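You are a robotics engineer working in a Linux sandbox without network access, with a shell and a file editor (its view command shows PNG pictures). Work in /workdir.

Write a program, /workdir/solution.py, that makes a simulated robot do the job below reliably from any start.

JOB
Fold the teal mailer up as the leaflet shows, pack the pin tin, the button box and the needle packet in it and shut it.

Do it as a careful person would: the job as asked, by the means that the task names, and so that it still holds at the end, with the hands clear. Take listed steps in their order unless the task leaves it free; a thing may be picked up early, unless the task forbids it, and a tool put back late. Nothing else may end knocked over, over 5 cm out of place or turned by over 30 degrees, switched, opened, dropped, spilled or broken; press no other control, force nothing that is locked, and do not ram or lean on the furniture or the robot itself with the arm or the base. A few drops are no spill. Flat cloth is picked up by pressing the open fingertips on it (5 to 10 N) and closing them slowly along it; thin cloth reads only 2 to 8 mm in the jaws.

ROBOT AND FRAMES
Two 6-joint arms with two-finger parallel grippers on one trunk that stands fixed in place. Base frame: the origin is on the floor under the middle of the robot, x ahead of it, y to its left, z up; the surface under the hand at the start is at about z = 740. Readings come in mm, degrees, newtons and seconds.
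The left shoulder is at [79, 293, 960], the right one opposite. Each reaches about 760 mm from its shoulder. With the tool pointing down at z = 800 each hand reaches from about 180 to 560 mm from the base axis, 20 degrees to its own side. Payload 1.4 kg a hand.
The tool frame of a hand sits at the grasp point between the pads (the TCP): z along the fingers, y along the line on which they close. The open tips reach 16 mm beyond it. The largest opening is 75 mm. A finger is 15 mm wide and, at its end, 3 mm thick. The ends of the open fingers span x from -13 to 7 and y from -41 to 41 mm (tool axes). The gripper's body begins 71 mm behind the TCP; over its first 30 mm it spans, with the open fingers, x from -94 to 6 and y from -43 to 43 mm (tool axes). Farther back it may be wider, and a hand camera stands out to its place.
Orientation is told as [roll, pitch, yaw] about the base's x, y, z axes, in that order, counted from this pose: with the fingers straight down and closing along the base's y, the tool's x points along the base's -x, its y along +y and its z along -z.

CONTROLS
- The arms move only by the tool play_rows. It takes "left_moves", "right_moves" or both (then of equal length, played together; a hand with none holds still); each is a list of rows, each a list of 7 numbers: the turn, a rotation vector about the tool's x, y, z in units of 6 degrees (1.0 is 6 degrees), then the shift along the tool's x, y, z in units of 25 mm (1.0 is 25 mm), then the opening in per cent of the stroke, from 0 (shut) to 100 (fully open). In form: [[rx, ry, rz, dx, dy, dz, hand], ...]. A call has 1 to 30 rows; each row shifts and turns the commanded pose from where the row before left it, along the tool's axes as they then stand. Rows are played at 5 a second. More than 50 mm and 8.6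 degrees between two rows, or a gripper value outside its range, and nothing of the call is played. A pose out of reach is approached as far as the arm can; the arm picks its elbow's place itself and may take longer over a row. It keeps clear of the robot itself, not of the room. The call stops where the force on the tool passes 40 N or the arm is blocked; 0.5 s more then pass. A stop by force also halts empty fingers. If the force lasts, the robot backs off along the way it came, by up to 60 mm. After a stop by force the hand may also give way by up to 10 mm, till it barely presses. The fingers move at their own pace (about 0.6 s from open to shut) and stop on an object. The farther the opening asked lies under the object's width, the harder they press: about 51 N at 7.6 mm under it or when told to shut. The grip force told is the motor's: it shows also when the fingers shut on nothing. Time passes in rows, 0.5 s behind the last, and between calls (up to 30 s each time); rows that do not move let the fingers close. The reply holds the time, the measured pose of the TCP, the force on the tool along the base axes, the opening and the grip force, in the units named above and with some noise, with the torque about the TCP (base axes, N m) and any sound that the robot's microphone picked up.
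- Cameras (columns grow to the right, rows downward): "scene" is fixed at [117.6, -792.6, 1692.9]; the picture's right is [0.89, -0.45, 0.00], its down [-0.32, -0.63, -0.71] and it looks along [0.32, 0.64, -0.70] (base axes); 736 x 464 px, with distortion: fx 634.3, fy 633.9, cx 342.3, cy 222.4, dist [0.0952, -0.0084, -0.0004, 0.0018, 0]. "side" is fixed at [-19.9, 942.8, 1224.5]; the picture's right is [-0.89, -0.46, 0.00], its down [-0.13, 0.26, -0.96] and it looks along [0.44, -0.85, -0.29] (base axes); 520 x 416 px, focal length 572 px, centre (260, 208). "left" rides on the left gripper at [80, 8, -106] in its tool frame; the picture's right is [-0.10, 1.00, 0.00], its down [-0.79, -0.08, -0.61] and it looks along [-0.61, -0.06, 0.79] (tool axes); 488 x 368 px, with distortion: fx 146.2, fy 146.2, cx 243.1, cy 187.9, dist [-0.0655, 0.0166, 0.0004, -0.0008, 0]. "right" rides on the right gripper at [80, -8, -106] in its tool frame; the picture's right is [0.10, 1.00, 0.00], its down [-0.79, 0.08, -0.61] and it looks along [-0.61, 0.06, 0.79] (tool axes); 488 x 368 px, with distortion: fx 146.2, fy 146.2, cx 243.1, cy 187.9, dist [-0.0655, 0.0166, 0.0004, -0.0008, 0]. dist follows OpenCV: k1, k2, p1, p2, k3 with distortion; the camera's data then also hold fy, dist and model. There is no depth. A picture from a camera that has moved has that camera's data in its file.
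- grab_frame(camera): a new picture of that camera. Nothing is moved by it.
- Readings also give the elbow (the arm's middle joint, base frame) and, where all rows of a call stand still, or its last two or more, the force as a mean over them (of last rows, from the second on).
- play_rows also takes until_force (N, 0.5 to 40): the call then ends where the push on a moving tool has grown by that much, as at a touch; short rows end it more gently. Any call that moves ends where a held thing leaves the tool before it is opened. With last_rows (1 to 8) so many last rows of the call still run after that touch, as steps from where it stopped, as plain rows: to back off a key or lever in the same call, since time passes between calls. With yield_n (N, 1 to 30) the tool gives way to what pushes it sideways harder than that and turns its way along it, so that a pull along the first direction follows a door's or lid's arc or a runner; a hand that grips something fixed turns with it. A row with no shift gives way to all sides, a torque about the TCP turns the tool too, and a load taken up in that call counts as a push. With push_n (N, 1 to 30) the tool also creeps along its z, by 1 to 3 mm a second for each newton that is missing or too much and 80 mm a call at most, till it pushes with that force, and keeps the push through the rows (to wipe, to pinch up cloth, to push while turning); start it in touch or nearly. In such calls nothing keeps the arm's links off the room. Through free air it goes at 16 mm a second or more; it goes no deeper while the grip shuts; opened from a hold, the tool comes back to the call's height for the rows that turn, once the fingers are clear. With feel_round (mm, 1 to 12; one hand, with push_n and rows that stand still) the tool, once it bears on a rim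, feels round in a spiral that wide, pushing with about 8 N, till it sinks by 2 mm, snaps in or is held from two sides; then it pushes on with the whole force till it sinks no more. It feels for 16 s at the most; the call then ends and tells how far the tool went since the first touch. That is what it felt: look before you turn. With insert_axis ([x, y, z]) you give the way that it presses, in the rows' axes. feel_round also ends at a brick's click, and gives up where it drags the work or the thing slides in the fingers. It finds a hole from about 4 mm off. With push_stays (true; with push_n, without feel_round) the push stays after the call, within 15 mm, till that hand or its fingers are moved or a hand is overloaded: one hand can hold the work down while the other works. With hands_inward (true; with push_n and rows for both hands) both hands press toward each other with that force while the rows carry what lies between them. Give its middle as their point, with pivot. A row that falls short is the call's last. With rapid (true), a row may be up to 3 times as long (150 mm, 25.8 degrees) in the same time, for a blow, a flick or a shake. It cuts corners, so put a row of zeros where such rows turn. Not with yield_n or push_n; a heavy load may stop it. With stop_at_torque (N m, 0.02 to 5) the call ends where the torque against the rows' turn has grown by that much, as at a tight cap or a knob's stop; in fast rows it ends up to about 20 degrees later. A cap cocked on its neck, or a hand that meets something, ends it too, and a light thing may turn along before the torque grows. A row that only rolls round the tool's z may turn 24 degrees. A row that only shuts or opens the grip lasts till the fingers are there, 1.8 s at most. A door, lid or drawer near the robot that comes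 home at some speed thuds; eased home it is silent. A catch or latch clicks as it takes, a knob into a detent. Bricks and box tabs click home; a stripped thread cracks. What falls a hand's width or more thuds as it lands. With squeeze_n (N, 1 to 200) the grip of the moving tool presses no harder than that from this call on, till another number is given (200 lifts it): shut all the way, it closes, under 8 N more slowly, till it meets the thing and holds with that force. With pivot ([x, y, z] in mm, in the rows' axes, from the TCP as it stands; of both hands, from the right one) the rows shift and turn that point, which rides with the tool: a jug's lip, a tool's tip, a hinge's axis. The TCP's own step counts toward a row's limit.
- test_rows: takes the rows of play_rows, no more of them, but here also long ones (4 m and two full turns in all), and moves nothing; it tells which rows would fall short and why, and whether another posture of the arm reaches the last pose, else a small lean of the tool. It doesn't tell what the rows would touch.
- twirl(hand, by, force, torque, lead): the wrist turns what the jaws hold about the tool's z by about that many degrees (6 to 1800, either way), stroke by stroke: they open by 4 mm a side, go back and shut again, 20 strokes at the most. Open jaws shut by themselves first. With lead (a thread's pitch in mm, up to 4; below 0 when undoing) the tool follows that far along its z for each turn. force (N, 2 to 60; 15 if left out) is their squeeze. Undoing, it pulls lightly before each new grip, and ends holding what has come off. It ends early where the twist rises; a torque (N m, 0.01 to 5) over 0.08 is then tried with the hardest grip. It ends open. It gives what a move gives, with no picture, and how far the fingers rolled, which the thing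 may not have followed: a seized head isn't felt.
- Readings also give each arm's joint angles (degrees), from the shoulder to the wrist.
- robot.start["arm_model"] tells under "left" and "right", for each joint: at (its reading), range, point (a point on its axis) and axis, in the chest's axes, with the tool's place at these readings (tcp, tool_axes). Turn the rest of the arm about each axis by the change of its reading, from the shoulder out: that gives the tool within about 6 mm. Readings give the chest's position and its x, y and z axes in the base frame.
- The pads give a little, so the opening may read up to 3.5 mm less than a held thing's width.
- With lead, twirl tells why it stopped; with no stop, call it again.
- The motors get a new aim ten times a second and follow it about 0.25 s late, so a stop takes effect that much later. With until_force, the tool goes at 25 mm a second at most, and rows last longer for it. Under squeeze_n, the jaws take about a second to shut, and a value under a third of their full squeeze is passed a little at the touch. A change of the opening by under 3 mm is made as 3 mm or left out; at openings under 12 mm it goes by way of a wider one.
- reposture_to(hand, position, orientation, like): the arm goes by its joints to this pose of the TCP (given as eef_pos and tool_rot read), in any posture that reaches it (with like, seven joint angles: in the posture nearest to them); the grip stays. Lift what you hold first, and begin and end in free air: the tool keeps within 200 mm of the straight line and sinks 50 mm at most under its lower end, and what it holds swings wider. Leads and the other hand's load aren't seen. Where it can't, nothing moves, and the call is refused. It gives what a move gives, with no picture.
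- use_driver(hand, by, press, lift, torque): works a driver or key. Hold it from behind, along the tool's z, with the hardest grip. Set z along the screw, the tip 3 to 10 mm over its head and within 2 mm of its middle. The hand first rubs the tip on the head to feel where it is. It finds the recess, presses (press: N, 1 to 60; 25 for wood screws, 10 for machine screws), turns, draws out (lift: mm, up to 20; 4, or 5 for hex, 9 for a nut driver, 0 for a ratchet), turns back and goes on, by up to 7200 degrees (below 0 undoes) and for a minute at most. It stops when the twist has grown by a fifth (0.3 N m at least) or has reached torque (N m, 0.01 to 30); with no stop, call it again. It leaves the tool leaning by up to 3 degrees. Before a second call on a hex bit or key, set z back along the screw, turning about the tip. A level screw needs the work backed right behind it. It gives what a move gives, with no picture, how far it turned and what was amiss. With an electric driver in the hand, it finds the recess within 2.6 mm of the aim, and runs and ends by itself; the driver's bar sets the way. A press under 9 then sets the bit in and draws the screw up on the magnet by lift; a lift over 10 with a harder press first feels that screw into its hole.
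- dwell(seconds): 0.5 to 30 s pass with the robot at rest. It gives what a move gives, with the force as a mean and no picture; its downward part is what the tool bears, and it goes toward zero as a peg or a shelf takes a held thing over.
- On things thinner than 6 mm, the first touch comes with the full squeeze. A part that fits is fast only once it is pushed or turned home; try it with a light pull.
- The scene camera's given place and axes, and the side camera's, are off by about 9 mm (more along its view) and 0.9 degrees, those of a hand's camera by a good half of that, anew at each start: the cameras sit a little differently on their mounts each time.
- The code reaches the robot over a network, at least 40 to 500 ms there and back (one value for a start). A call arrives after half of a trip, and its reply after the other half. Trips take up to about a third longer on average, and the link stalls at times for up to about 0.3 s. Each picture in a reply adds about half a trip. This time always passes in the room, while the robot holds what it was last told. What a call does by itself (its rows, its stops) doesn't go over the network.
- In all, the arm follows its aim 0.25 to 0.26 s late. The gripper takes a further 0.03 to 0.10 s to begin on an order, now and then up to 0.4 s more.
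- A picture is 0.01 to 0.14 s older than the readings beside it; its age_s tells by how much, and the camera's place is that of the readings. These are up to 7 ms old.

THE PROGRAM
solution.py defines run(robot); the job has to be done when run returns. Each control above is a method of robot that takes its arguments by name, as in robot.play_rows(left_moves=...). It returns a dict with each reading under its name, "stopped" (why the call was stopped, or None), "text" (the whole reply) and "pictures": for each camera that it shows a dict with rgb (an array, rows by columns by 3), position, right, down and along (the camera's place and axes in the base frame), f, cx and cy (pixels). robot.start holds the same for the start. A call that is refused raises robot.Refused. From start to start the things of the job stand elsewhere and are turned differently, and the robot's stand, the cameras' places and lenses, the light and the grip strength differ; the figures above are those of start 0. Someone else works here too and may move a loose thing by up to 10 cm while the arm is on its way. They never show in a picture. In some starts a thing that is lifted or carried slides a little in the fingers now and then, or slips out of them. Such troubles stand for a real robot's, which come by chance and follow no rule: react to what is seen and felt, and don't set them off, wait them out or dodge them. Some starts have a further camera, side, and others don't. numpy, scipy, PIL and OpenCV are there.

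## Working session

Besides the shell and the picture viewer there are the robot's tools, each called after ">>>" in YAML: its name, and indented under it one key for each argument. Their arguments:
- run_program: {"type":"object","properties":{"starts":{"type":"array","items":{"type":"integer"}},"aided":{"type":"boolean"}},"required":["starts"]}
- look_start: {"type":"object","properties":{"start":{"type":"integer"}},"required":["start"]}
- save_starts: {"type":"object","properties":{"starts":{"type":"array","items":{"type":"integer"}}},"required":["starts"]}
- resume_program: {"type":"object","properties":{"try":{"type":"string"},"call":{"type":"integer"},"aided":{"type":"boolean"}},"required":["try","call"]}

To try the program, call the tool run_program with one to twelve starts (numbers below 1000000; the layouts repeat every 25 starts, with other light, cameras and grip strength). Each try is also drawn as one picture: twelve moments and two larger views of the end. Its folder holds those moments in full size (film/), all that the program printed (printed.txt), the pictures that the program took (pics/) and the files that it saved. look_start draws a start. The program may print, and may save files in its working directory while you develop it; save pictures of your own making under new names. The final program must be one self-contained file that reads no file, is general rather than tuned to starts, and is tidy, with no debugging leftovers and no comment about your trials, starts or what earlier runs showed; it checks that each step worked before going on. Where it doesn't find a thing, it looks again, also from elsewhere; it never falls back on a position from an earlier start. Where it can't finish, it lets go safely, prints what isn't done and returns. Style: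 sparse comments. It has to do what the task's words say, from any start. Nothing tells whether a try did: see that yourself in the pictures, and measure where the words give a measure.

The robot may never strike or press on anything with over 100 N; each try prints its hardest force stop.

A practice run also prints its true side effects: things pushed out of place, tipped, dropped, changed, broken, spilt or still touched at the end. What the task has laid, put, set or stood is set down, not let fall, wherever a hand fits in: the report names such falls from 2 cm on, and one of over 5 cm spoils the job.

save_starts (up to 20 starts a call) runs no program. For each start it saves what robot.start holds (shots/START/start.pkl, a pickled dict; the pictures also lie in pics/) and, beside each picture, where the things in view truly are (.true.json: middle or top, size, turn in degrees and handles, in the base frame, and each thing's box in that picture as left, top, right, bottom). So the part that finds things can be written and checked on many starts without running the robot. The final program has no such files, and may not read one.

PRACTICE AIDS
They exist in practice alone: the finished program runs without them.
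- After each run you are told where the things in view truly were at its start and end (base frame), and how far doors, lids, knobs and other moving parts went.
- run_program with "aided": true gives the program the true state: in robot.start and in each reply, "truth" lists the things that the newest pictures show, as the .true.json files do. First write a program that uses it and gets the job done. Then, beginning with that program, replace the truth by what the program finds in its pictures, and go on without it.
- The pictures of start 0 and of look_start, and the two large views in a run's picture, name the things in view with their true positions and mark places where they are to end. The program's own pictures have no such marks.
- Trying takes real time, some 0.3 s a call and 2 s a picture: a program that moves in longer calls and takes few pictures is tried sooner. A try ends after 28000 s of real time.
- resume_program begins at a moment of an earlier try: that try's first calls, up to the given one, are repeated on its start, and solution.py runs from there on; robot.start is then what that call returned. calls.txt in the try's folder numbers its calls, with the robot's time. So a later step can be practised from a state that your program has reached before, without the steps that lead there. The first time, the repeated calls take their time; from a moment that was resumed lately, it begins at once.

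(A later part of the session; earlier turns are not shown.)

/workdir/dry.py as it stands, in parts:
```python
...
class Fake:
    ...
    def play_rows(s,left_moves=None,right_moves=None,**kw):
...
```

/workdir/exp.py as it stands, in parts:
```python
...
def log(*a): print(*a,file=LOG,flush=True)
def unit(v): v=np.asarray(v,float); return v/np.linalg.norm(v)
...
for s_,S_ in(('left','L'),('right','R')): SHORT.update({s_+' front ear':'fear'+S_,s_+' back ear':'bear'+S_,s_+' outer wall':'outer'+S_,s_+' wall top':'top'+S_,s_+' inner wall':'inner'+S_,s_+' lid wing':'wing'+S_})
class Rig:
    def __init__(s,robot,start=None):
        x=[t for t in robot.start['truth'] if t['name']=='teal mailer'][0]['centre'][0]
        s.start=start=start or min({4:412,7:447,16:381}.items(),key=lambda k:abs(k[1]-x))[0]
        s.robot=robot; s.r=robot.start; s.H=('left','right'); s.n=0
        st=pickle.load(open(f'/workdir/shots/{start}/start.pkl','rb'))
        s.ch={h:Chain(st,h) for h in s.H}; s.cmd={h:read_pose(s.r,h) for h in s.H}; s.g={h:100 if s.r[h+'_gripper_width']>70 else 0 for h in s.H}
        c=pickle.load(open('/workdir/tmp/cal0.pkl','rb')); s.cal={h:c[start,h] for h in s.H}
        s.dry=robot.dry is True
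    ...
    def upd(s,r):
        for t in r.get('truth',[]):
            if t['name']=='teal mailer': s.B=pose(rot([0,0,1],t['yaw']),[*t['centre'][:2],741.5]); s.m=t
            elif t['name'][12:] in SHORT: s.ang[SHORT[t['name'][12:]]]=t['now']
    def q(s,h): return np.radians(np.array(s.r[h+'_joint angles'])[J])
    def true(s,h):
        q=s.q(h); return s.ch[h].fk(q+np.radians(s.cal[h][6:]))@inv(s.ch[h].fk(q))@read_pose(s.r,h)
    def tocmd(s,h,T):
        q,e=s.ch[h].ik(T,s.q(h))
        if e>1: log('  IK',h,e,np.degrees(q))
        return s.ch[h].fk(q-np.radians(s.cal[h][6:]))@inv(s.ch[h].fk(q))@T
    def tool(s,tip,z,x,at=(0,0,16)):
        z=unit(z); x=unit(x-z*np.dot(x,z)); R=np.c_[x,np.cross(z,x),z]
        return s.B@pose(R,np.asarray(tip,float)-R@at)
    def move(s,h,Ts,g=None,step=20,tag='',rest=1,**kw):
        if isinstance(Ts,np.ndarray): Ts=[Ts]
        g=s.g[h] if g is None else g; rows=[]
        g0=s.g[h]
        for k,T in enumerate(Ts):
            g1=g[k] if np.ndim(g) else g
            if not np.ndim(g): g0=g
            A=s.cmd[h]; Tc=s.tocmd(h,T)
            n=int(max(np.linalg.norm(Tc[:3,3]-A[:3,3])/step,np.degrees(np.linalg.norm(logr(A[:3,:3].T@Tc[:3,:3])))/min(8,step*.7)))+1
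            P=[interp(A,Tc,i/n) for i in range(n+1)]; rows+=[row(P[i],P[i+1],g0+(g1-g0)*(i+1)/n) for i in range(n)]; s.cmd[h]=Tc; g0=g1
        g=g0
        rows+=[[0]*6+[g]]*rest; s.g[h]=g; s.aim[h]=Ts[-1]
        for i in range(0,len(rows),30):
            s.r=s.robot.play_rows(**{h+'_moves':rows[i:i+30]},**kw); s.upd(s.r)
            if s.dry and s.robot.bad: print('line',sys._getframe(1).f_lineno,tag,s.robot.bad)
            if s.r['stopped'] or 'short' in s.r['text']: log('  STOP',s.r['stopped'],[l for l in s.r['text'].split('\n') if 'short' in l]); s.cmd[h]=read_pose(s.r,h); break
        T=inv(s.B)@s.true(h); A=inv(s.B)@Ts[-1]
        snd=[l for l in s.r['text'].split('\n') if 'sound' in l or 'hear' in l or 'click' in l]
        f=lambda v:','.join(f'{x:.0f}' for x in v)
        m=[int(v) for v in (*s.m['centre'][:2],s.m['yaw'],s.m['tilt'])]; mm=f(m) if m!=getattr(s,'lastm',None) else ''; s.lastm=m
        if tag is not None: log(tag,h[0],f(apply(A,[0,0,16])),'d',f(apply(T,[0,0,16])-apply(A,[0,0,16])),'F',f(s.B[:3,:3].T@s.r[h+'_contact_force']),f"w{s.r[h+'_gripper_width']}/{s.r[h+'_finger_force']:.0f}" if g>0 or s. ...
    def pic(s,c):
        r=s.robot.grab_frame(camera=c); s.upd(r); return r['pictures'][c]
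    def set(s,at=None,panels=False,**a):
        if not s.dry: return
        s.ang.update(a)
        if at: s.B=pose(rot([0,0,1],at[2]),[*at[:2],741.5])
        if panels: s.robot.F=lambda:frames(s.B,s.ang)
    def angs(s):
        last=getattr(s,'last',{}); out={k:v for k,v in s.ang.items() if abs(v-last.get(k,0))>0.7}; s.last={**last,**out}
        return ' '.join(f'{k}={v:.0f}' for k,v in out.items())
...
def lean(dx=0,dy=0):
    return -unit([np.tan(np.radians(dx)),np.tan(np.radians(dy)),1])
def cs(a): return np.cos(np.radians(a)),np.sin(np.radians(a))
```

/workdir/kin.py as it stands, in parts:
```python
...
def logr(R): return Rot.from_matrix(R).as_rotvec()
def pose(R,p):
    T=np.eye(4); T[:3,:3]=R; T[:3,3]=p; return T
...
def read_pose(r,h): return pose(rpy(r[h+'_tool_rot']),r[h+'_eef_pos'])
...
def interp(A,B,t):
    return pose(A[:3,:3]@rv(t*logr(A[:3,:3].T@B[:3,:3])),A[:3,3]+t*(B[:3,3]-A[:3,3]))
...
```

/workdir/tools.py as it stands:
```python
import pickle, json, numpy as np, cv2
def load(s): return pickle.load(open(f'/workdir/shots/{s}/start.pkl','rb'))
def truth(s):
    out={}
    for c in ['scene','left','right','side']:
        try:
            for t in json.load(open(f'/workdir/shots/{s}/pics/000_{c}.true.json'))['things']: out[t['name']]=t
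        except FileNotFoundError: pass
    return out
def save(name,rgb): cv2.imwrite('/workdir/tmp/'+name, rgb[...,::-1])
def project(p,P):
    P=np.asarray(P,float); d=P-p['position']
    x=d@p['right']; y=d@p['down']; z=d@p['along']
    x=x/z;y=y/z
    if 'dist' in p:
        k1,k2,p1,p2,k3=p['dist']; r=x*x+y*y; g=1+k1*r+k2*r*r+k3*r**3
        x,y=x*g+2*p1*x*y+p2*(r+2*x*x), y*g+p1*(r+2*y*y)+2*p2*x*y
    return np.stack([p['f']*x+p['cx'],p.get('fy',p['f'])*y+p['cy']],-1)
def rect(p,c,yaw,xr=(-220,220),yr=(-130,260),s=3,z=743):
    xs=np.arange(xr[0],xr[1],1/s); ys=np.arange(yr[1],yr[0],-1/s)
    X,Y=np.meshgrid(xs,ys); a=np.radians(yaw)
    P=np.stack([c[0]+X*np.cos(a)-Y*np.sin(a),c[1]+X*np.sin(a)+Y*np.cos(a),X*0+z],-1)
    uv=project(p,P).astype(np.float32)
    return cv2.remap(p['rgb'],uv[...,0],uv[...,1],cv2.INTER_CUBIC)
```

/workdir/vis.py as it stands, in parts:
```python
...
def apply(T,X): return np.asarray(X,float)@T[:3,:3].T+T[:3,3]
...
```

```bash
cd /workdir; for d in $(ls -d runs/* | tail -3); do echo $d; cat $d/log.txt; tail -1 $d/calls.txt | cut -c1-80; done
```

```text
runs/024_start16
press r 0,0,-6 d -0,-1,7 F 0,-1,11 w75.0/0   
drag r -1,2,-6 d -0,3,7 F -2,2,12 w75.0/0   383,-86,-105,0
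  IK right 34.04465088648695 [ 21.3  80.2   2.   88.   90.  -53.9]
  STOP None ['right hand out of reach, approached as far as the arm can: row 7 (row 7: joint 4 at its end (1 is at the shoulder); short by 21.0 mm and 7.0 degrees)']
A r 0,200,110 d -1,-81,-5 F 2,-2,1    
hold l -0,-35,-8 d -4,1,10 F -5,-6,21 w74.8/0   
  IK right 71.05117108648949 [ 18.1  77.1  24.9  76.7  88.4 -57.1]
  STOP None ['right hand out of reach, approached as far as the arm can: row 1 (row 1: joint 4 at its end (1 is at the shoulder); short by 14.0 mm and 3.0 degrees)']
  IK right 77.7983375843471 [ 18.1  80.2  24.9  76.   88.4 -57.1]
  STOP None ['right hand out of reach, approached as far as the arm can: row 1 (row 1: joint 4 at its end (1 is at the shoulder); short by 15.0 mm and 3.0 degrees)']
  IK right 77.05944092302252 [ 18.1  81.4  24.9  74.8  88.4 -57.1]
  STOP None ['right hand out of reach, approached as far as the arm can: row 3 (row 3: joint 4 at its end (1 is at the shoulder); short by 5.0 mm and 1.0 degrees)']
land r -0,248,-6 d 0,-118,99 F -0,-1,2    
  IK right 66.28128386929552 [ 18.8  81.2  24.9  75.2  88.3 -56.4]
  IK right 66.45396285829969 [ 18.8  80.9  24.9  75.4  88.4 -56.4]
  STOP None ['right hand out of reach, approached as far as the arm can: row 4 (row 4: joint 4 at its end (1 is at the shoulder); short by 4.0 mm and 1.0 degrees)']
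pre r -5,234,-2 d 4,-99,88 F 0,-0,0    382,-87,-106,0
  IK right 64.52129048742876 [ 18.4  80.2  24.9  76.2  88.3 -55.8]
  IK right 61.52619122875365 [ 18.5  79.6  24.9  76.4  88.3 -55.7]
  IK right 57.37091342413752 [ 18.6  78.9  24.9  76.5  88.3 -55.5]
  IK right 52.70621210387982 [ 18.8  78.3  24.9  76.6  88.3 -55.3]
  STOP None ['right hand out of reach, approached as far as the arm can: row 1 (row 1: joint 4 at its end (1 is at the shoulder); short by 8.0 mm and 1.0 degrees)']
arc r 0,225,24 d -1,-86,60 F -1,-0,0    
  IK right 66.52755507669278 [ 17.7  76.2  24.9  76.8  88.4 -56.5]
  STOP None ['right hand out of reach, approached as far as the arm can: row 1 (row 1: joint 4 at its end (1 is at the shoulder); short by 8.0 mm and 2.0 degrees)']
off r 0,247,48 d 0,-107,36 F -0,-1,-0    
  IK right 68.96102959699006 [ 17.6  77.1  24.9  76.7  88.4 -56.6]
  STOP None ['right hand out of reach, approached as far as the arm can: row 1 (row 1: joint 4 at its end (1 is at the shoulder); short by 18.0 mm and 3.0 degrees)']
  IK right 75.89621887407267 [ 17.6  80.2  24.9  76.   88.4 -56.6]
  STOP None ['right hand out of reach, approached as far as the arm can: row 1 (row 1: joint 4 at its end (1 is at the shoulder); short by 16.0 mm and 3.0 degrees)']
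  IK right 75.1204760781288 [ 17.6  81.4  24.9  74.9  88.4 -56.6]
  STOP None ['right hand out of reach, approached as far as the arm can: row 2 (row 2: joint 4 at its end (1 is at the shoulder); short by 4.0 mm and 1.0 degrees)']
land r -0,248,-6 d 4,-105,79 F -2,1,-1    
  IK right 64.35282143691617 [ 18.3  81.2  24.9  75.2  88.3 -55.8]
  IK right 64.52608313963802 [ 18.3  80.9  24.9  75.5  88.3 -55.8]
  STOP None ['right hand out of reach, approached as far as the arm can: row 3 (row 3: joint 4 at its end (1 is at the shoulder); short by 4.0 mm and 1.0 degrees)']
pre r -0,234,-2 d 3,-86,74 F 0,-1,0    
  IK right 64.51973148610234 [ 18.4  80.2  24.9  76.2  88.3 -55.8]
  IK right 61.52490712648964 [ 18.5  79.6  24.9  76.4  88.3 -55.7]
  IK right 57.36992484178861 [ 18.6  78.9  24.9  76.5  88.3 -55.5]
  IK right 52.705543778035 [ 18.8  78.3  24.9  76.6  88.3 -55.3]
  STOP None ["right hand out of reach, approached as far as the arm can: row 1 (row 1: the arm can't take that pose from this posture; short by 10.0 mm and 2.0 degrees)"]
arc r 0,225,24 d 4,-74,46 F 0,0,1    
  IK right 66.52636468747218 [ 17.7  76.2  24.9  76.8  88.4 -56.5]
  STOP None ['right hand out of reach, approached as far as the arm can: row 1 (row 1: joint 4 at its end (1 is at the shoulder); short by 9.0 mm and 2.0 degrees)']
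off r 0,246,48 d 4,-96,21 F -0,-1,0    383,-87,-106,0
  IK right 69.91760414449432 [ 17.6  77.1  24.9  76.7  88.4 -56.6]
  STOP None ['right hand out of reach, approached as far as the arm can: row 1 (row 1: joint 4 at its end (1 is at the shoulder); short by 15.0 mm and 3.0 degrees)']
  IK right 76.74165931202766 [ 17.6  80.2  24.9  76.   88.4 -56.6]
  STOP None ['right hand out of reach, approached as far as the arm can: row 1 (row 1: joint 4 at its end (1 is at the shoulder); short by 18.0 mm and 3.0 degrees)']
  IK right 75.99625956783737 [ 17.6  81.4  24.9  74.8  88.4 -56.6]
  STOP None ['right hand out of reach, approached as far as the arm can: row 2 (row 2: joint 4 at its end (1 is at the shoulder); short by 5.0 mm and 1.0 degrees)']
land r -0,248,-6 d 8,-96,67 F -1,0,-2    
  IK right 65.24138322845286 [ 18.3  81.2  24.9  75.2  88.3 -55.9]
  IK right 65.41460239986051 [ 18.3  80.9  24.9  75.5  88.3 -55.9]
  STOP None ['right hand out of reach, approached as far as the arm can: row 2 (row 2: joint 4 at its end (1 is at the shoulder); short by 4.0 mm and 1.0 degrees)']
pre r -0,234,-2 d 8,-80,62 F 1,-1,1    
  IK right 65.40411726182892 [ 18.3  80.2  24.9  76.1  88.3 -55.8]
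  IK right 62.48840978155589 [ 18.4  79.6  24.9  76.4  88.3 -55.7]
  IK right 58.32871019767116 [ 18.6  78.9  24.9  76.5  88.3 -55.6]
  IK right 53.65499527823041 [ 18.8  78.3  24.9  76.6  88.3 -55.4]
  STOP None ['right hand out of reach, approached as far as the arm can: row 1 (row 1: joint 4 at its end (1 is at the shoulder); short by 10.0 mm and 2.0 degrees)']
arc r 0,225,24 d 7,-69,37 F 1,-2,1    
  IK right 67.46871291519733 [ 17.6  76.2  24.9  76.8  88.4 -56.6]
  STOP None ['right hand out of reach, approached as far as the arm can: row 1 (row 1: joint 4 at its end (1 is at the shoulder); short by 11.0 mm and 2.0 degrees)']
off r 0,247,48 d 7,-91,12 F 0,-1,1    
33 52.6 s play_rows
runs/024_start4
press r 0,0,-2 d 0,-0,2 F -1,-0,1 w75.1/0   
drag r 6,-3,-2 d -1,6,1 F 0,-1,0 w75.1/0   404,-34,-98,0
  IK right 73.23888896953228 [ 27.2  70.3  24.9  77.1  89.8 -54.5]
  STOP None ['right hand out of reach, approached as far as the arm can: row 4 (row 4: joint 4 at its end (1 is at the shoulder); short by 13.0 mm and 5.0 degrees)']
A r -0,200,110 d -8,-125,-6 F 1,-2,-2    
  STOP None ['left hand out of reach, approached as far as the arm can: row 1 (row 1: the arm would meet the other arm; short by 13.0 mm and 0.0 degrees)']
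  STOP None ['left hand out of reach, approached as far as the arm can: row 1 (row 1: the arm would meet the other arm; short by 5.0 mm and 0.0 degrees)']
hold l -0,-35,-8 d -0,-3,79 F 0,-1,0 w75.1/0   
  IK right 124.7364567357097 [ 24.4  77.5  24.9  76.4  88.1 -56.1]
  STOP None ['right hand out of reach, approached as far as the arm can: row 1 (row 1: joint 4 at its end (1 is at the shoulder); short by 16.0 mm and 5.0 degrees)']
  IK right 126.57536371927111 [ 24.4  80.4  24.9  74.8  88.2 -56.3]
  STOP None ['right hand out of reach, approached as far as the arm can: row 1 (row 1: joint 4 at its end (1 is at the shoulder); short by 15.0 mm and 5.0 degrees)']
  IK right 125.76120897440715 [ 24.4  81.5  24.9  73.7  88.2 -56.4]
  STOP None ['right hand out of reach, approached as far as the arm can: row 2 (row 2: joint 4 at its end (1 is at the shoulder); short by 4.0 mm and 1.0 degrees)']
land r -0,248,-6 d -4,-167,95 F 0,1,-2    
  IK right 118.08930461728917 [ 24.9  81.4  24.9  74.   88.3 -56.3]
  IK right 118.25258014279073 [ 24.9  81.1  24.9  74.3  88.3 -56.3]
  STOP None ['right hand out of reach, approached as far as the arm can: row 4 (row 4: joint 4 at its end (1 is at the shoulder); short by 3.0 mm and 1.0 degrees)']
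pre r 0,238,-2 d 1,-158,93 F 1,0,-1    
  IK right 118.12359489080907 [ 24.9  80.4  24.9  75.   88.3 -56.3]
  IK right 117.09983071309755 [ 25.   79.8  24.9  75.6  88.3 -56.2]
  IK right 115.04699747338789 [ 25.1  79.1  24.9  76.3  88.3 -56.1]
  IK right 109.70410437046306 [ 25.3  78.5  24.9  76.4  88.3 -56. ]
  STOP None ['right hand out of reach, approached as far as the arm can: row 1 (row 1: joint 4 at its end (1 is at the shoulder); short by 11.0 mm and 3.0 degrees)']
arc r -0,228,27 d -1,-144,65 F -0,-2,-1    
  IK right 122.02495245381049 [ 24.5  76.8  24.9  76.5  88.1 -56.2]
  STOP None ['right hand out of reach, approached as far as the arm can: row 1 (row 1: joint 4 at its end (1 is at the shoulder); short by 11.0 mm and 3.0 degrees)']
off r 0,247,48 d -2,-163,43 F 1,-1,-0    
  IK right 124.74936929375383 [ 24.4  77.6  24.9  76.4  88.2 -56.3]
  STOP None ['right hand out of reach, approached as far as the arm can: row 1 (row 1: joint 4 at its end (1 is at the shoulder); short by 20.0 mm and 6.0 degrees)']
  IK right 126.64431949506428 [ 24.4  80.4  24.9  74.8  88.2 -56.4]
  STOP None ['right hand out of reach, approached as far as the arm can: row 1 (row 1: joint 4 at its end (1 is at the shoulder); short by 18.0 mm and 5.0 degrees)']
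  IK right 125.93078863015572 [ 24.4  81.5  24.9  73.7  88.2 -56.5]
  STOP None ['right hand out of reach, approached as far as the arm can: row 1 (row 1: joint 4 at its end (1 is at the shoulder); short by 4.0 mm and 1.0 degrees)']
land r -0,248,-6 d -3,-162,95 F 0,-1,1    
  IK right 117.96331323082592 [ 24.9  81.4  24.9  74.   88.2 -56.3]
  IK right 118.12747014723723 [ 24.9  81.1  24.9  74.3  88.2 -56.3]
  STOP None ['right hand out of reach, approached as far as the arm can: row 1 (row 1: the arm would meet the other arm; short by 3.0 mm and 1.0 degrees)']
pre r 0,238,-2 d -3,-151,91 F 1,-0,-1    
  IK right 118.06841581975156 [ 24.9  80.4  24.9  74.9  88.2 -56.3]
  IK right 117.0478004733419 [ 25.   79.8  24.9  75.6  88.3 -56.2]
  IK right 115.03197376336665 [ 25.1  79.1  24.9  76.3  88.3 -56.1]
  IK right 109.69111919243016 [ 25.3  78.5  24.9  76.4  88.2 -56. ]
  STOP None ['right hand out of reach, approached as far as the arm can: row 1 (row 1: joint 4 at its end (1 is at the shoulder); short by 12.0 mm and 3.0 degrees)']
arc r -0,228,27 d -3,-141,63 F 1,-1,-0    
  IK right 122.02384231467117 [ 24.5  76.8  24.9  76.5  88.1 -56.2]
  STOP None ['right hand out of reach, approached as far as the arm can: row 1 (row 1: joint 4 at its end (1 is at the shoulder); short by 11.0 mm and 4.0 degrees)']
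off r 0,247,48 d -3,-160,42 F 1,-0,1    
  IK right 124.74216805082136 [ 24.4  77.6  24.9  76.4  88.2 -56.3]
  STOP None ['right hand out of reach, approached as far as the arm can: row 1 (row 1: joint 4 at its end (1 is at the shoulder); short by 19.0 mm and 6.0 degrees)']
  IK right 126.62865208819014 [ 24.4  80.4  24.9  74.8  88.2 -56.4]
  STOP None ['right hand out of reach, approached as far as the arm can: row 1 (row 1: joint 4 at its end (1 is at the shoulder); short by 18.0 mm and 5.0 degrees)']
  IK right 125.91418584950816 [ 24.4  81.5  24.9  73.7  88.2 -56.5]
  STOP None ['right hand out of reach, approached as far as the arm can: row 1 (row 1: joint 4 at its end (1 is at the shoulder); short by 4.0 mm and 1.0 degrees)']
land r -0,248,-6 d -3,-161,95 F -0,-1,-0    
  IK right 117.96463392580388 [ 24.9  81.4  24.9  74.   88.2 -56.3]
  IK right 118.12873103412593 [ 24.9  81.1  24.9  74.3  88.2 -56.3]
  STOP None ['right hand out of reach, approached as far as the arm can: row 3 (row 3: the arm would meet the other arm; short by 3.0 mm and 1.0 degrees)']
pre r 0,238,-2 d -1,-153,89 F -0,1,-1    
  IK right 118.1498552888162 [ 24.9  80.4  24.9  75.   88.3 -56.3]
  IK right 117.1249328344531 [ 25.   79.8  24.9  75.6  88.3 -56.2]
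  IK right 115.05100838642966 [ 25.1  79.1  24.9  76.3  88.3 -56.1]
  IK right 109.70760122424485 [ 25.3  78.5  24.9  76.4  88.3 -56. ]
  STOP None ['right hand out of reach, approached as far as the arm can: row 1 (row 1: joint 4 at its end (1 is at the shoulder); short by 12.0 mm and 3.0 degrees)']
arc r -0,228,27 d -0,-143,60 F -1,1,-1    
  IK right 122.05313623743706 [ 24.5  76.8  24.9  76.5  88.1 -56.2]
  STOP None ['right hand out of reach, approached as far as the arm can: row 1 (row 1: joint 4 at its end (1 is at the shoulder); short by 12.0 mm and 3.0 degrees)']
off r 0,247,48 d 0,-163,39 F -0,1,-1    
32 46.7 s play_rows
runs/024_start7
press r 0,0,-4 d 1,0,5 F 0,-4,8 w74.7/0   
drag r 4,-44,-4 d 14,-5,7 F 3,2,13 w74.4/0   439,-108,-93,0
  IK right 81.25133162189711 [ 21.1  81.7   2.   88.   89.9 -64.6]
  STOP None ['right hand out of reach, approached as far as the arm can: row 6 (row 6: joint 4 at its end (1 is at the shoulder); short by 9.0 mm and 3.0 degrees)']
A r 0,200,110 d -5,-121,-5 F 0,-2,-0    
  STOP None ['left hand out of reach, approached as far as the arm can: row 16 (row 16: the arm would meet the other arm; short by 20.0 mm and 1.0 degrees)']
  STOP None ['left hand out of reach, approached as far as the arm can: row 1 (row 1: the arm would meet the other arm; short by 19.0 mm and 1.0 degrees)']
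  STOP None ['left hand out of reach, approached as far as the arm can: row 2 (row 2: the arm would meet the other arm; short by 5.0 mm and 0.0 degrees)']
hold l 0,-35,-8 d -68,-27,112 F -0,0,-0 w75.1/0   
  IK right 136.19070526459234 [ 19.1  77.7  24.9  76.4  88.5 -65.2]
  STOP None ['right hand out of reach, approached as far as the arm can: row 1 (row 1: joint 4 at its end (1 is at the shoulder); short by 18.0 mm and 5.0 degrees)']
  IK right 137.45047700262603 [ 19.1  80.5  24.9  74.7  88.6 -65.4]
  STOP None ['right hand out of reach, approached as far as the arm can: row 1 (row 1: joint 4 at its end (1 is at the shoulder); short by 19.0 mm and 5.0 degrees)']
  IK right 136.75732544515253 [ 19.1  81.5  24.9  73.6  88.6 -65.5]
  STOP None ['right hand out of reach, approached as far as the arm can: row 2 (row 2: the arm would meet the other arm; short by 4.0 mm and 1.0 degrees)']
land r 0,248,-6 d -4,-171,106 F -1,2,-1    
  IK right 126.19329518137397 [ 19.5  81.4  24.9  73.9  88.6 -65.5]
  IK right 126.35163523434397 [ 19.5  81.1  24.9  74.2  88.6 -65.5]
  STOP None ['right hand out of reach, approached as far as the arm can: row 1 (row 1: the arm would meet the other arm; short by 3.0 mm and 1.0 degrees)']
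pre r 0,236,-2 d -3,-160,102 F -1,1,-2    
  IK right 126.24241659684482 [ 19.5  80.5  24.9  74.9  88.6 -65.5]
  IK right 125.12357008105874 [ 19.5  79.8  24.9  75.5  88.6 -65.5]
  IK right 123.02335965822309 [ 19.7  79.3  24.9  76.2  88.6 -65.4]
  IK right 118.15325368797932 [ 19.8  78.7  24.9  76.3  88.6 -65.4]
  STOP None ['right hand out of reach, approached as far as the arm can: row 1 (row 1: joint 4 at its end (1 is at the shoulder); short by 12.0 mm and 3.0 degrees)']
arc r 0,226,25 d -3,-150,75 F -2,1,-1    
  IK right 133.2521530893458 [ 19.1  76.8  24.9  76.5  88.5 -65.2]
  STOP None ['right hand out of reach, approached as far as the arm can: row 1 (row 1: joint 4 at its end (1 is at the shoulder); short by 12.0 mm and 3.0 degrees)']
off r 0,247,48 d -3,-171,52 F -0,2,-1    
  IK right 136.04939184312263 [ 19.1  77.7  24.9  76.4  88.5 -65.3]
  STOP None ['right hand out of reach, approached as far as the arm can: row 1 (row 1: joint 4 at its end (1 is at the shoulder); short by 19.0 mm and 5.0 degrees)']
  IK right 137.2057261553229 [ 19.1  80.4  24.9  74.6  88.6 -65.5]
  STOP None ['right hand out of reach, approached as far as the arm can: row 1 (row 1: joint 4 at its end (1 is at the shoulder); short by 20.0 mm and 5.0 degrees)']
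  IK right 136.51519389201655 [ 19.1  81.5  24.9  73.6  88.6 -65.5]
  STOP None ['right hand out of reach, approached as far as the arm can: row 1 (row 1: the arm would meet the other arm; short by 5.0 mm and 1.0 degrees)']
land r 0,248,-6 d -3,-172,106 F -1,1,-2    
  IK right 126.18900996636117 [ 19.5  81.4  24.9  73.9  88.6 -65.5]
  IK right 126.34727842428744 [ 19.5  81.1  24.9  74.2  88.6 -65.5]
  STOP None ['right hand out of reach, approached as far as the arm can: row 1 (row 1: the arm would meet the other arm; short by 3.0 mm and 1.0 degrees)']
pre r 0,236,-2 d -3,-160,102 F -1,1,-1    
  IK right 126.239050241266 [ 19.5  80.5  24.9  74.9  88.6 -65.5]
  IK right 125.12026752934372 [ 19.5  79.8  24.9  75.5  88.6 -65.5]
  IK right 123.02022739151732 [ 19.7  79.3  24.9  76.2  88.6 -65.4]
  IK right 118.15057913921018 [ 19.8  78.7  24.9  76.3  88.6 -65.4]
  STOP None ['right hand out of reach, approached as far as the arm can: row 1 (row 1: joint 4 at its end (1 is at the shoulder); short by 11.0 mm and 3.0 degrees)']
arc r 0,226,25 d -3,-150,75 F -1,1,-1    
  IK right 133.2397257289333 [ 19.1  76.8  24.9  76.5  88.5 -65.3]
  STOP None ['right hand out of reach, approached as far as the arm can: row 1 (row 1: joint 4 at its end (1 is at the shoulder); short by 10.0 mm and 3.0 degrees)']
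off r 0,247,48 d -7,-160,53 F -0,-0,-0    
  IK right 136.1876453561517 [ 19.1  77.7  24.9  76.4  88.6 -65.3]
  STOP None ['right hand out of reach, approached as far as the arm can: row 1 (row 1: joint 4 at its end (1 is at the shoulder); short by 20.0 mm and 5.0 degrees)']
  IK right 137.46821195912685 [ 19.1  80.5  24.9  74.7  88.6 -65.4]
  STOP None ['right hand out of reach, approached as far as the arm can: row 1 (row 1: joint 4 at its end (1 is at the shoulder); short by 18.0 mm and 5.0 degrees)']
  IK right 136.77403944509666 [ 19.1  81.5  24.9  73.7  88.6 -65.5]
  STOP None ['right hand out of reach, approached as far as the arm can: row 1 (row 1: the arm would meet the other arm; short by 4.0 mm and 1.0 degrees)']
land r 0,248,-6 d -7,-162,106 F -1,0,-1    
  IK right 126.388864008862 [ 19.5  81.4  24.9  74.   88.6 -65.5]
  IK right 126.54864339040881 [ 19.5  81.1  24.9  74.2  88.6 -65.5]
  STOP None ['right hand out of reach, approached as far as the arm can: row 3 (row 3: the arm would meet the other arm; short by 3.0 mm and 1.0 degrees)']
pre r 0,236,-2 d -7,-150,102 F -0,-0,-0    
  IK right 126.4413033819798 [ 19.5  80.5  24.9  74.9  88.6 -65.5]
  IK right 125.31768416400793 [ 19.5  79.9  24.9  75.5  88.6 -65.5]
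  IK right 123.20733608128037 [ 19.7  79.3  24.9  76.2  88.7 -65.4]
  IK right 118.2322875830492 [ 19.8  78.7  24.9  76.3  88.7 -65.4]
  STOP None ['right hand out of reach, approached as far as the arm can: row 1 (row 1: joint 4 at its end (1 is at the shoulder); short by 12.0 mm and 3.0 degrees)']
arc r 0,226,25 d -7,-140,75 F -0,-1,-0    
  IK right 133.384624026593 [ 19.1  76.9  24.9  76.5  88.5 -65.2]
  STOP None ['right hand out of reach, approached as far as the arm can: row 1 (row 1: joint 4 at its end (1 is at the shoulder); short by 12.0 mm and 3.0 degrees)']
off r 0,247,48 d -7,-161,53 F 1,-0,-1    
32 39.5 s play_rows
```

```bash
cd /workdir
python3 - <<'E'
import re
s=open('exp.py').read()
a=s.index("    def move("); b=s.index("    def pic(")
new='''    def move(s,h,Ts,g=None,**kw): s.both({h:Ts},{} if g is None else {h:g},**kw)
    def both(s,P,G={},step=20,tag='',rest=1,soft=False,**kw):
        P={h:[T] if isinstance(T,np.ndarray) else T for h,T in P.items()}; rows={h:[] for h in P}; N=len(next(iter(P.values())))
        W={h:(list(G[h]) if np.ndim(G[h]) else [G[h]]*N) if h in G else [s.g[h]]*N for h in P}
        for h in P:
            if h in G and not np.ndim(G[h]): s.g[h]=G[h]
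        for k in range(N):
            C={h:s.tocmd(h,P[h][k]) for h in P}
            n=int(max(max(np.linalg.norm(C[h][:3,3]-s.cmd[h][:3,3])/step,np.degrees(np.linalg.norm(logr(s.cmd[h][:3,:3].T@C[h][:3,:3])))/min(8,step*.7)) for h in P))+1
            for h in P:
                Q=[interp(s.cmd[h],C[h],i/n) for i in range(n+1)]; rows[h]+=[row(Q[i],Q[i+1],s.g[h]+(W[h][k]-s.g[h])*(i+1)/n) for i in range(n)]; s.cmd[h]=C[h]; s.g[h]=W[h][k]
        for h in P: rows[h]+=[[0]*6+[s.g[h]]]*rest; s.aim[h]=P[h][-1]
        stop=None
        for i in range(0,len(rows[h]),30):
            s.r=s.robot.play_rows(**{h+'_moves':rows[h][i:i+30] for h in P},**kw); s.upd(s.r)
            if s.dry and s.robot.bad: f=sys._getframe(1); f=f.f_back if f.f_code.co_name=='move' else f; print('line',f.f_lineno,tag,s.robot.bad)
            if s.r['stopped'] or 'short' in s.r['text']:
                stop=str(s.r['stopped'])+str([l for l in s.r['text'].split('\\n') if 'short' in l]); log('  STOP',stop[:230])
                for h in P: s.cmd[h]=read_pose(s.r,h)
                break
        f=lambda v:','.join(f'{x:.0f}' for x in v)
        if tag is not None or stop:
            out=[]
            for h in P:
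                T=inv(s.B)@s.true(h); A=inv(s.B)@P[h][-1]
                out+=[h[0],f(apply(A,[0,0,16])),'d',f(apply(T,[0,0,16])-apply(A,[0,0,16])),'F',f(s.B[:3,:3].T@s.r[h+'_contact_force']),f"w{s.r[h+'_gripper_width']}/{s.r[h+'_finger_force']:.0f}" if .5<s.r[h+'_gripper_width']<70 else '']
            snd=[l[:80] for l in s.r['text'].split('\\n') if 'sound' in l or 'hear' in l or 'click' in l]
            m=[int(v) for v in (*s.m['centre'][:2],s.m['yaw'],s.m['tilt'])]; mm=f(m) if m!=getattr(s,'lastm',None) else ''; s.lastm=m
            log(tag,*out,snd or '',s.angs(),mm)
        if stop and not soft: raise Abort
'''
s=s[:a]+new+s[b:]
s=s.replace("        if e>1: log('  IK',h,e,np.degrees(q))\n","")
s=s.replace("class Rig:","class Abort(Exception): pass\ndef guarded(f):\n    def run(robot):\n        try: f(robot)\n        except Abort: pass\n    return run\nclass Rig:")
s+='''def up(T,z): return pose(np.eye(3),[0,0,z])@T
def place(x,y,yaw): return pose(rot(Z,yaw),[x,y,741.5])
def wtool(tip,z,x,at=(0,0,16)):
    z=unit(z); x=unit(x-z*np.dot(x,z)); R=np.c_[x,np.cross(z,x),z]
    return pose(R,np.asarray(tip,float)-R@at)
'''
open('exp.py','w').write(s)
E
cat > steps.py <<'E'
from exp import *
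SG={'left':1,'right':-1}
def drag(g,to,depth):
    B0=g.B.copy(); B1=place(*to); Bm=interp(B0,B1,.5)
    L={h:np.array([0,20,1.5])+Bm[:3,:3].T@[0,90*SG[h],0] for h in SG}
    def P(t,dz): return {h:wtool(apply(interp(B0,B1,t),L[h])+Z*dz,lean(-12 if h=='left' else 0,22 if h=='left' else -8),-X) for h in SG}
    g.both(P(0,70),{h:0 for h in SG},tag=None); g.both(P(0,8),tag=None); g.both(P(0,-depth),step=4,tag='press')
    Q=[P(t,-depth) for t in np.linspace(.1,1,10)]
    g.both({h:[q[h] for q in Q] for h in SG},step=10,tag='drag')
    g.both(P(1,12),step=6,tag=None); g.both(P(1,100),tag='dragged'); g.set(at=to)
def hold(g,h,T,w=0,depth=10):
    g.move(h,up(T,70),w,tag=None); g.move(h,up(T,8),tag=None); g.move(h,up(T,-depth),step=5,tag='hold')
def lift(g,h,key,hinge,n,L,zdir,xdir,angs,pre):
    hinge=np.array(hinge,float); n=np.array(n,float)
    def W(a,r,dz=0):
        c,s=cs(a); return g.tool(hinge+n*(r*c+3)+Z*(r*s-1.5+dz),zdir,xdir)
    for k in range(3):
        g.move(h,W(0,L+5,40),0,tag=None); g.move(h,W(0,L+5,8),0,tag=None); g.move(h,W(0,L+5,-4),0,step=4,tag='land')
        g.move(h,[W(0,L-pre,-3),W(0,L-pre,0)],0,step=3,rest=0,tag='pre')
        g.move(h,[W(a,L-pre) for a in angs],0,step=12,rest=0,tag='arc')
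        g.move(h,W(angs[-1],L+20,5),0,step=12,tag='off')
        if g.ang.get(key,9)>5: break
E
cat > solution.py <<'E'
import sys; sys.path.insert(0,'/workdir')
from steps import *
@guarded
def run(robot):
    g=Rig(robot); pre={4:5,7:7,16:9}[g.start]
    A={4:(400,-40,-180),7:(395,-110,-180),16:(385,-85,-180)}[g.start]
    drag(g,A,{4:7,7:6,16:5}[g.start])
    if abs((g.m['yaw']%360)-180)>20 and not g.dry: return
    g.move('right',g.tool([0,200,110],D,X),0,tag=None); g.pic('right')
    hold(g,'left',g.tool([0,-35,1.5],lean(0,-25),-Y)); g.pic('right')
    lift(g,'right','tuck',[0,191.3,0],Y,48.7,lean(0,3),X,(10,20,30,40),pre)
E
for s in 4 7 16; do python3 dry.py $s; done; cat > lg <<'E'
#!/bin/bash
for d in $(ls -d /workdir/runs/* | tail -${1:-1}); do echo "== $(basename $d) $(tail -1 $d/calls.txt | cut -c1-14)"; head -${2:-60} $d/log.txt | sed 's/  */ /g' | cut -c1-240; done
E
chmod +x lg
```

```text
(no output)
```

>>> run_program:
  starts: [7,16]
  aided: true

```text
start 7: the program ran to its end; ended at 18 s after 7 calls; force stops 0; side effects: none; picture: runs/025_start7/film.png
truly, at the start (base frame, mm): teal mailer middle [447.0, -123.0, 741.0], turned -91.0 degrees; pin tin middle [559.0, 164.0, 748.0], turned 76.0 degrees; teal mailer inside top [451.0, -123.0, 743.0], turned -91.0 degrees; button box middle [554.0, 65.0, 748.0], turned 162.0 degrees; needle packet middle [635.0, 152.0, 748.0], turned -76.0 degrees; teal mailer front wall middle [373.0, -121.0, 741.0], turned to 0.0 degrees (shut 90.0, open 0.0); teal mailer left inner wall middle [451.0, 44.0, 741.0], turned to -0.0 degrees (shut 90.0, open 0.0); teal mailer left front ear middle [377.0, -27.0, 741.0], turned to -0.0 degrees (shut 90.0, open 0.0); teal mailer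 left wall top middle [450.0, 14.0, 741.0], turned to -0.0 degrees (shut 90.0, open 0.0); teal mailer right front ear middle [372.0, -216.0, 741.0], turned to -0.0 degrees (shut 90.0, open 0.0); teal mailer left outer wall middle [449.0, -17.0, 741.0], turned to -0.0 degrees (shut 90.0, open 0.0); teal mailer right outer wall middle [444.0, -229.0, 741.0], turned to -0.0 degrees (shut 90.0, open 0.0); teal mailer right wall top middle [444.0, -260.0, 741.0], turned to -0.0 degrees (shut 90.0, open 0.0); teal mailer left back ear middle [521.0, -30.0, 741.0], turned to 0.0 degrees (shut 90.0, open 0.0); teal mailer right inner wall middle [443.0, -290.0, 741.0], turned to -0.0 degrees (shut 90.0, open 0.0); teal mailer back wall middle [521.0, -125.0, 741.0], turned to -0.0 degrees (shut 90.0, open 0.0)
truly, at the end (base frame, mm): teal mailer middle [397.0, -111.0, 742.0], turned -151.0 degrees; pin tin middle [559.0, 164.0, 748.0], turned 76.0 degrees; teal mailer inside top [399.0, -114.0, 743.0], turned -151.0 degrees; button box middle [554.0, 65.0, 748.0], turned 162.0 degrees; needle packet middle [635.0, 152.0, 748.0], turned -76.0 degrees; teal mailer right back ear middle [350.0, -221.0, 742.0], turned to 0.0 degrees (shut 90.0, open 0.0); teal mailer left outer wall middle [489.0, -59.0, 742.0], turned to 0.0 degrees (shut 90.0, open 0.0); teal mailer right outer wall middle [305.0, -163.0, 742.0], turned to 0.0 degrees (shut 90.0, open 0.0); teal mailer right wall top middle [278.0, -178.0, 742.0], turned to -0.0 degrees (shut 90.0, open 0.0); teal mailer left front ear middle [444.0, -1.0, 742.0], turned to 0.1 degrees (shut 90.0, open 0.0); teal mailer left wall top middle [516.0, -44.0, 742.0], turned to -0.0 degrees (shut 90.0, open 0.0); teal mailer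 right inner wall middle [251.0, -193.0, 742.0], turned to -0.0 degrees (shut 90.0, open 0.0); teal mailer left back ear middle [515.0, -128.0, 742.0], turned to 0.2 degrees (shut 90.0, open 0.0); teal mailer left inner wall middle [542.0, -29.0, 742.0], turned to -0.0 degrees (shut 90.0, open 0.0); teal mailer front wall middle [361.0, -47.0, 742.0], turned to 0.3 degrees (shut 90.0, open 0.0); teal mailer right lid wing middle [393.0, -281.0, 742.0], turned to 0.2 degrees (shut 90.0, open 0.0)
truly, parts that move: teal mailer front wall turns from 90 (shut) to 0 (open) degrees: 0 at the start, 0 to 0.3 on the way, 0.3 at the end; teal mailer left inner wall turns from 90 (shut) to 0 (open) degrees: -0 at the start, -0 to -0 on the way, -0 at the end; teal mailer left front ear turns from 90 (shut) to 0 (open) degrees: -0 at the start, -0 to 0.1 on the way, 0.1 at the end; teal mailer left wall top turns from 90 (shut) to 0 (open) degrees: -0 at the start, -0 to -0 on the way, -0 at the end; teal mailer right front ear turns from 90 (shut) to 0 (open) degrees: -0 at the start, -0 to -0 on the way, -0 at the end; teal mailer left outer wall turns from 90 (shut) to 0 (open) degrees: -0 at the start, -0 to -0 on the way, 0 at the end; teal mailer right outer wall turns from 90 (shut) to 0 (open) degrees: -0 at the start, -0 to 0.1 on the way, 0 at the end; teal mailer right wall top turns from 90 (shut) to 0 (open) degrees: -0 at the start, -0 to -0 on the way, -0 at the end

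start 16: the program ran to its end; ended at 19 s after 6 calls; force stops 0; side effects: none; picture: runs/025_start16/film.png
truly, at the start (base frame, mm): teal mailer middle [381.0, -85.0, 741.0], turned -96.0 degrees; pin tin middle [453.0, 193.0, 748.0], turned 127.0 degrees; teal mailer inside top [385.0, -85.0, 743.0], turned -96.0 degrees; button box middle [558.0, 167.0, 748.0], turned -42.0 degrees; needle packet middle [563.0, 77.0, 748.0], turned 71.0 degrees; teal mailer front wall middle [308.0, -77.0, 741.0], turned to -0.0 degrees (shut 90.0, open 0.0); teal mailer left front ear middle [319.0, 17.0, 741.0], turned to -0.0 degrees (shut 90.0, open 0.0); teal mailer right front ear middle [299.0, -172.0, 741.0], turned to -0.0 degrees (shut 90.0, open 0.0); teal mailer left outer wall middle [392.0, 21.0, 741.0], turned to -0.0 degrees (shut 90.0, open 0.0); teal mailer right outer wall middle [370.0, -190.0, 741.0], turned to -0.0 degrees (shut 90.0, open 0.0); teal mailer back wall middle [455.0, -92.0, 741.0], turned to -0.0 degrees (shut 90.0, open 0.0); teal mailer left wall top middle [395.0, 52.0, 741.0], turned to -0.0 degrees (shut 90.0, open 0.0); teal mailer right wall top middle [367.0, -221.0, 741.0], turned to -0.0 degrees (shut 90.0, open 0.0); teal mailer left back ear middle [463.0, 2.0, 741.0], turned to 0.0 degrees (shut 90.0, open 0.0); teal mailer right back ear middle [444.0, -186.0, 741.0], turned to 0.0 degrees (shut 90.0, open 0.0); teal mailer left inner wall middle [398.0, 81.0, 741.0], turned to -0.0 degrees (shut 90.0, open 0.0)
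truly, at the end (base frame, mm): teal mailer middle [380.0, -93.0, 742.0], turned -147.0 degrees; pin tin middle [453.0, 193.0, 748.0], turned 127.0 degrees; teal mailer inside top [383.0, -97.0, 743.0], turned -147.0 degrees; button box middle [558.0, 167.0, 748.0], turned -42.0 degrees; needle packet middle [563.0, 77.0, 748.0], turned 71.0 degrees; teal mailer left outer wall middle [469.0, -35.0, 742.0], turned to 0.2 degrees (shut 90.0, open 0.0); teal mailer right back ear middle [341.0, -206.0, 742.0], turned to 0.2 degrees (shut 90.0, open 0.0); teal mailer left front ear middle [420.0, 19.0, 742.0], turned to 0.1 degrees (shut 90.0, open 0.0); teal mailer left wall top middle [495.0, -18.0, 742.0], turned to -0.0 degrees (shut 90.0, open 0.0); teal mailer right outer wall middle [292.0, -152.0, 742.0], turned to 0.0 degrees (shut 90.0, open 0.0); teal mailer right wall top middle [266.0, -169.0, 742.0], turned to -0.0 degrees (shut 90.0, open 0.0); teal mailer left inner wall middle [520.0, -1.0, 742.0], turned to -0.0 degrees (shut 90.0, open 0.0); teal mailer left back ear middle [499.0, -101.0, 742.0], turned to 1.0 degrees (shut 90.0, open 0.0); teal mailer right inner wall middle [241.0, -185.0, 742.0], turned to -0.0 degrees (shut 90.0, open 0.0); teal mailer back wall middle [421.0, -155.0, 741.0], turned to -0.0 degrees (shut 90.0, open 0.0); teal mailer front wall middle [340.0, -32.0, 742.0], turned to 0.3 degrees (shut 90.0, open 0.0)
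truly, parts that move: teal mailer front wall turns from 90 (shut) to 0 (open) degrees: -0 at the start, -0 to 0.3 on the way, 0.3 at the end; teal mailer left front ear turns from 90 (shut) to 0 (open) degrees: -0 at the start, -0 to 0.1 on the way, 0.1 at the end; teal mailer right front ear turns from 90 (shut) to 0 (open) degrees: -0 at the start, -0 to -0 on the way, -0 at the end; teal mailer left outer wall turns from 90 (shut) to 0 (open) degrees: -0 at the start, -0 to 0.4 on the way, 0.2 at the end; teal mailer right outer wall turns from 90 (shut) to 0 (open) degrees: -0 at the start, -0 to -0 on the way, 0 at the end; teal mailer back wall turns from 90 (shut) to 0 (open) degrees: -0 at the start, -0 to -0 on the way, -0 at the end; teal mailer left wall top turns from 90 (shut) to 0 (open) degrees: -0 at the start, -0 to -0 on the way, -0 at the end; teal mailer right wall top turns from 90 (shut) to 0 (open) degrees: -0 at the start, -0 to -0 on the way, -0 at the end
```

```bash
cd /workdir; ./lg 2
```

```text
== 025_start16 6 18.7 s play_
press l -60,-47,-4 d 1,-2,4 F -3,-3,11 r 60,87,-3 d 1,1,4 F 0,-1,4 381,-85,-96,0
drag l -85,-5,-4 d 12,-18,3 F 0,-8,12 r 92,30,-3 d -22,28,2 F -3,10,16 bearL=1 380,-93,-143,0
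dragged l -85,-11,102 d 0,0,-3 F 0,1,0 r 89,36,102 d -0,2,-1 F 0,-1,-1 380,-93,-147,0
== 025_start7 7 18.2 s play_
press l -63,-44,-4 d 2,1,4 F -1,-1,4 r 63,84,-4 d 1,-0,4 F -0,4,6 447,-123,-91,0
drag l -73,-9,-4 d -1,-1,4 F -0,-3,5 r 103,30,-4 d -28,22,3 F -4,8,18 402,-113,-147,0
dragged l -75,-10,101 d 1,-1,-3 F 1,0,-2 r 97,41,101 d 2,1,-0 F 0,1,-1 397,-111,-151,0
```

```bash
cd /workdir; python3 - <<'E'
s=open('exp.py').read()
s=s.replace("        f=lambda v:','.join","        if not stop and not s.dry: DUMP.append({h:(s.cmd[h].copy(),s.r[h+'_joint angles'],s.r[h+'_contact_force'],s.r[h+'_wrist_torque'],read_pose(s.r,h),tag,rest) for h in s.H})\n        f=lambda v:','.join")
s=s.replace("        except Abort: pass\n","        except Abort: pass\n        pickle.dump(DUMP,open('dump.pkl','wb'))\n").replace("class Abort","DUMP=[]\nclass Abort")
open('exp.py','w').write(s)
s=open('steps.py').read()
s=s.replace("    def P(t,dz): return {h:wtool(apply(interp(B0,B1,t),L[h])+Z*dz,lean(-12 if h=='left' else 0,22 if h=='left' else -8),-X) for h in SG}",
"""    V={h:unit(apply(B1,L[h])-apply(B0,L[h]))*10 for h in SG}
    def P(t,dz): return {h:wtool(apply(interp(B0,B1,t),L[h])+Z*dz,lean(V[h][0]-12,V[h][1]+(18 if h=='left' else -8)),-X) for h in SG}""")
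open('steps.py','w').write(s)
s=open('solution.py').read()
s=s.replace("    if abs((g.m","    if abs((g.m['yaw']%360)-180)>8 and not g.dry: drag(g,A,6)\n    if abs((g.m")
open('solution.py','w').write(s)
E
for s in 4 7 16; do python3 dry.py $s; done
```

```text
line 11 dragged [left ik -12 j3]
line 13 None [left ik 0 j3]
```

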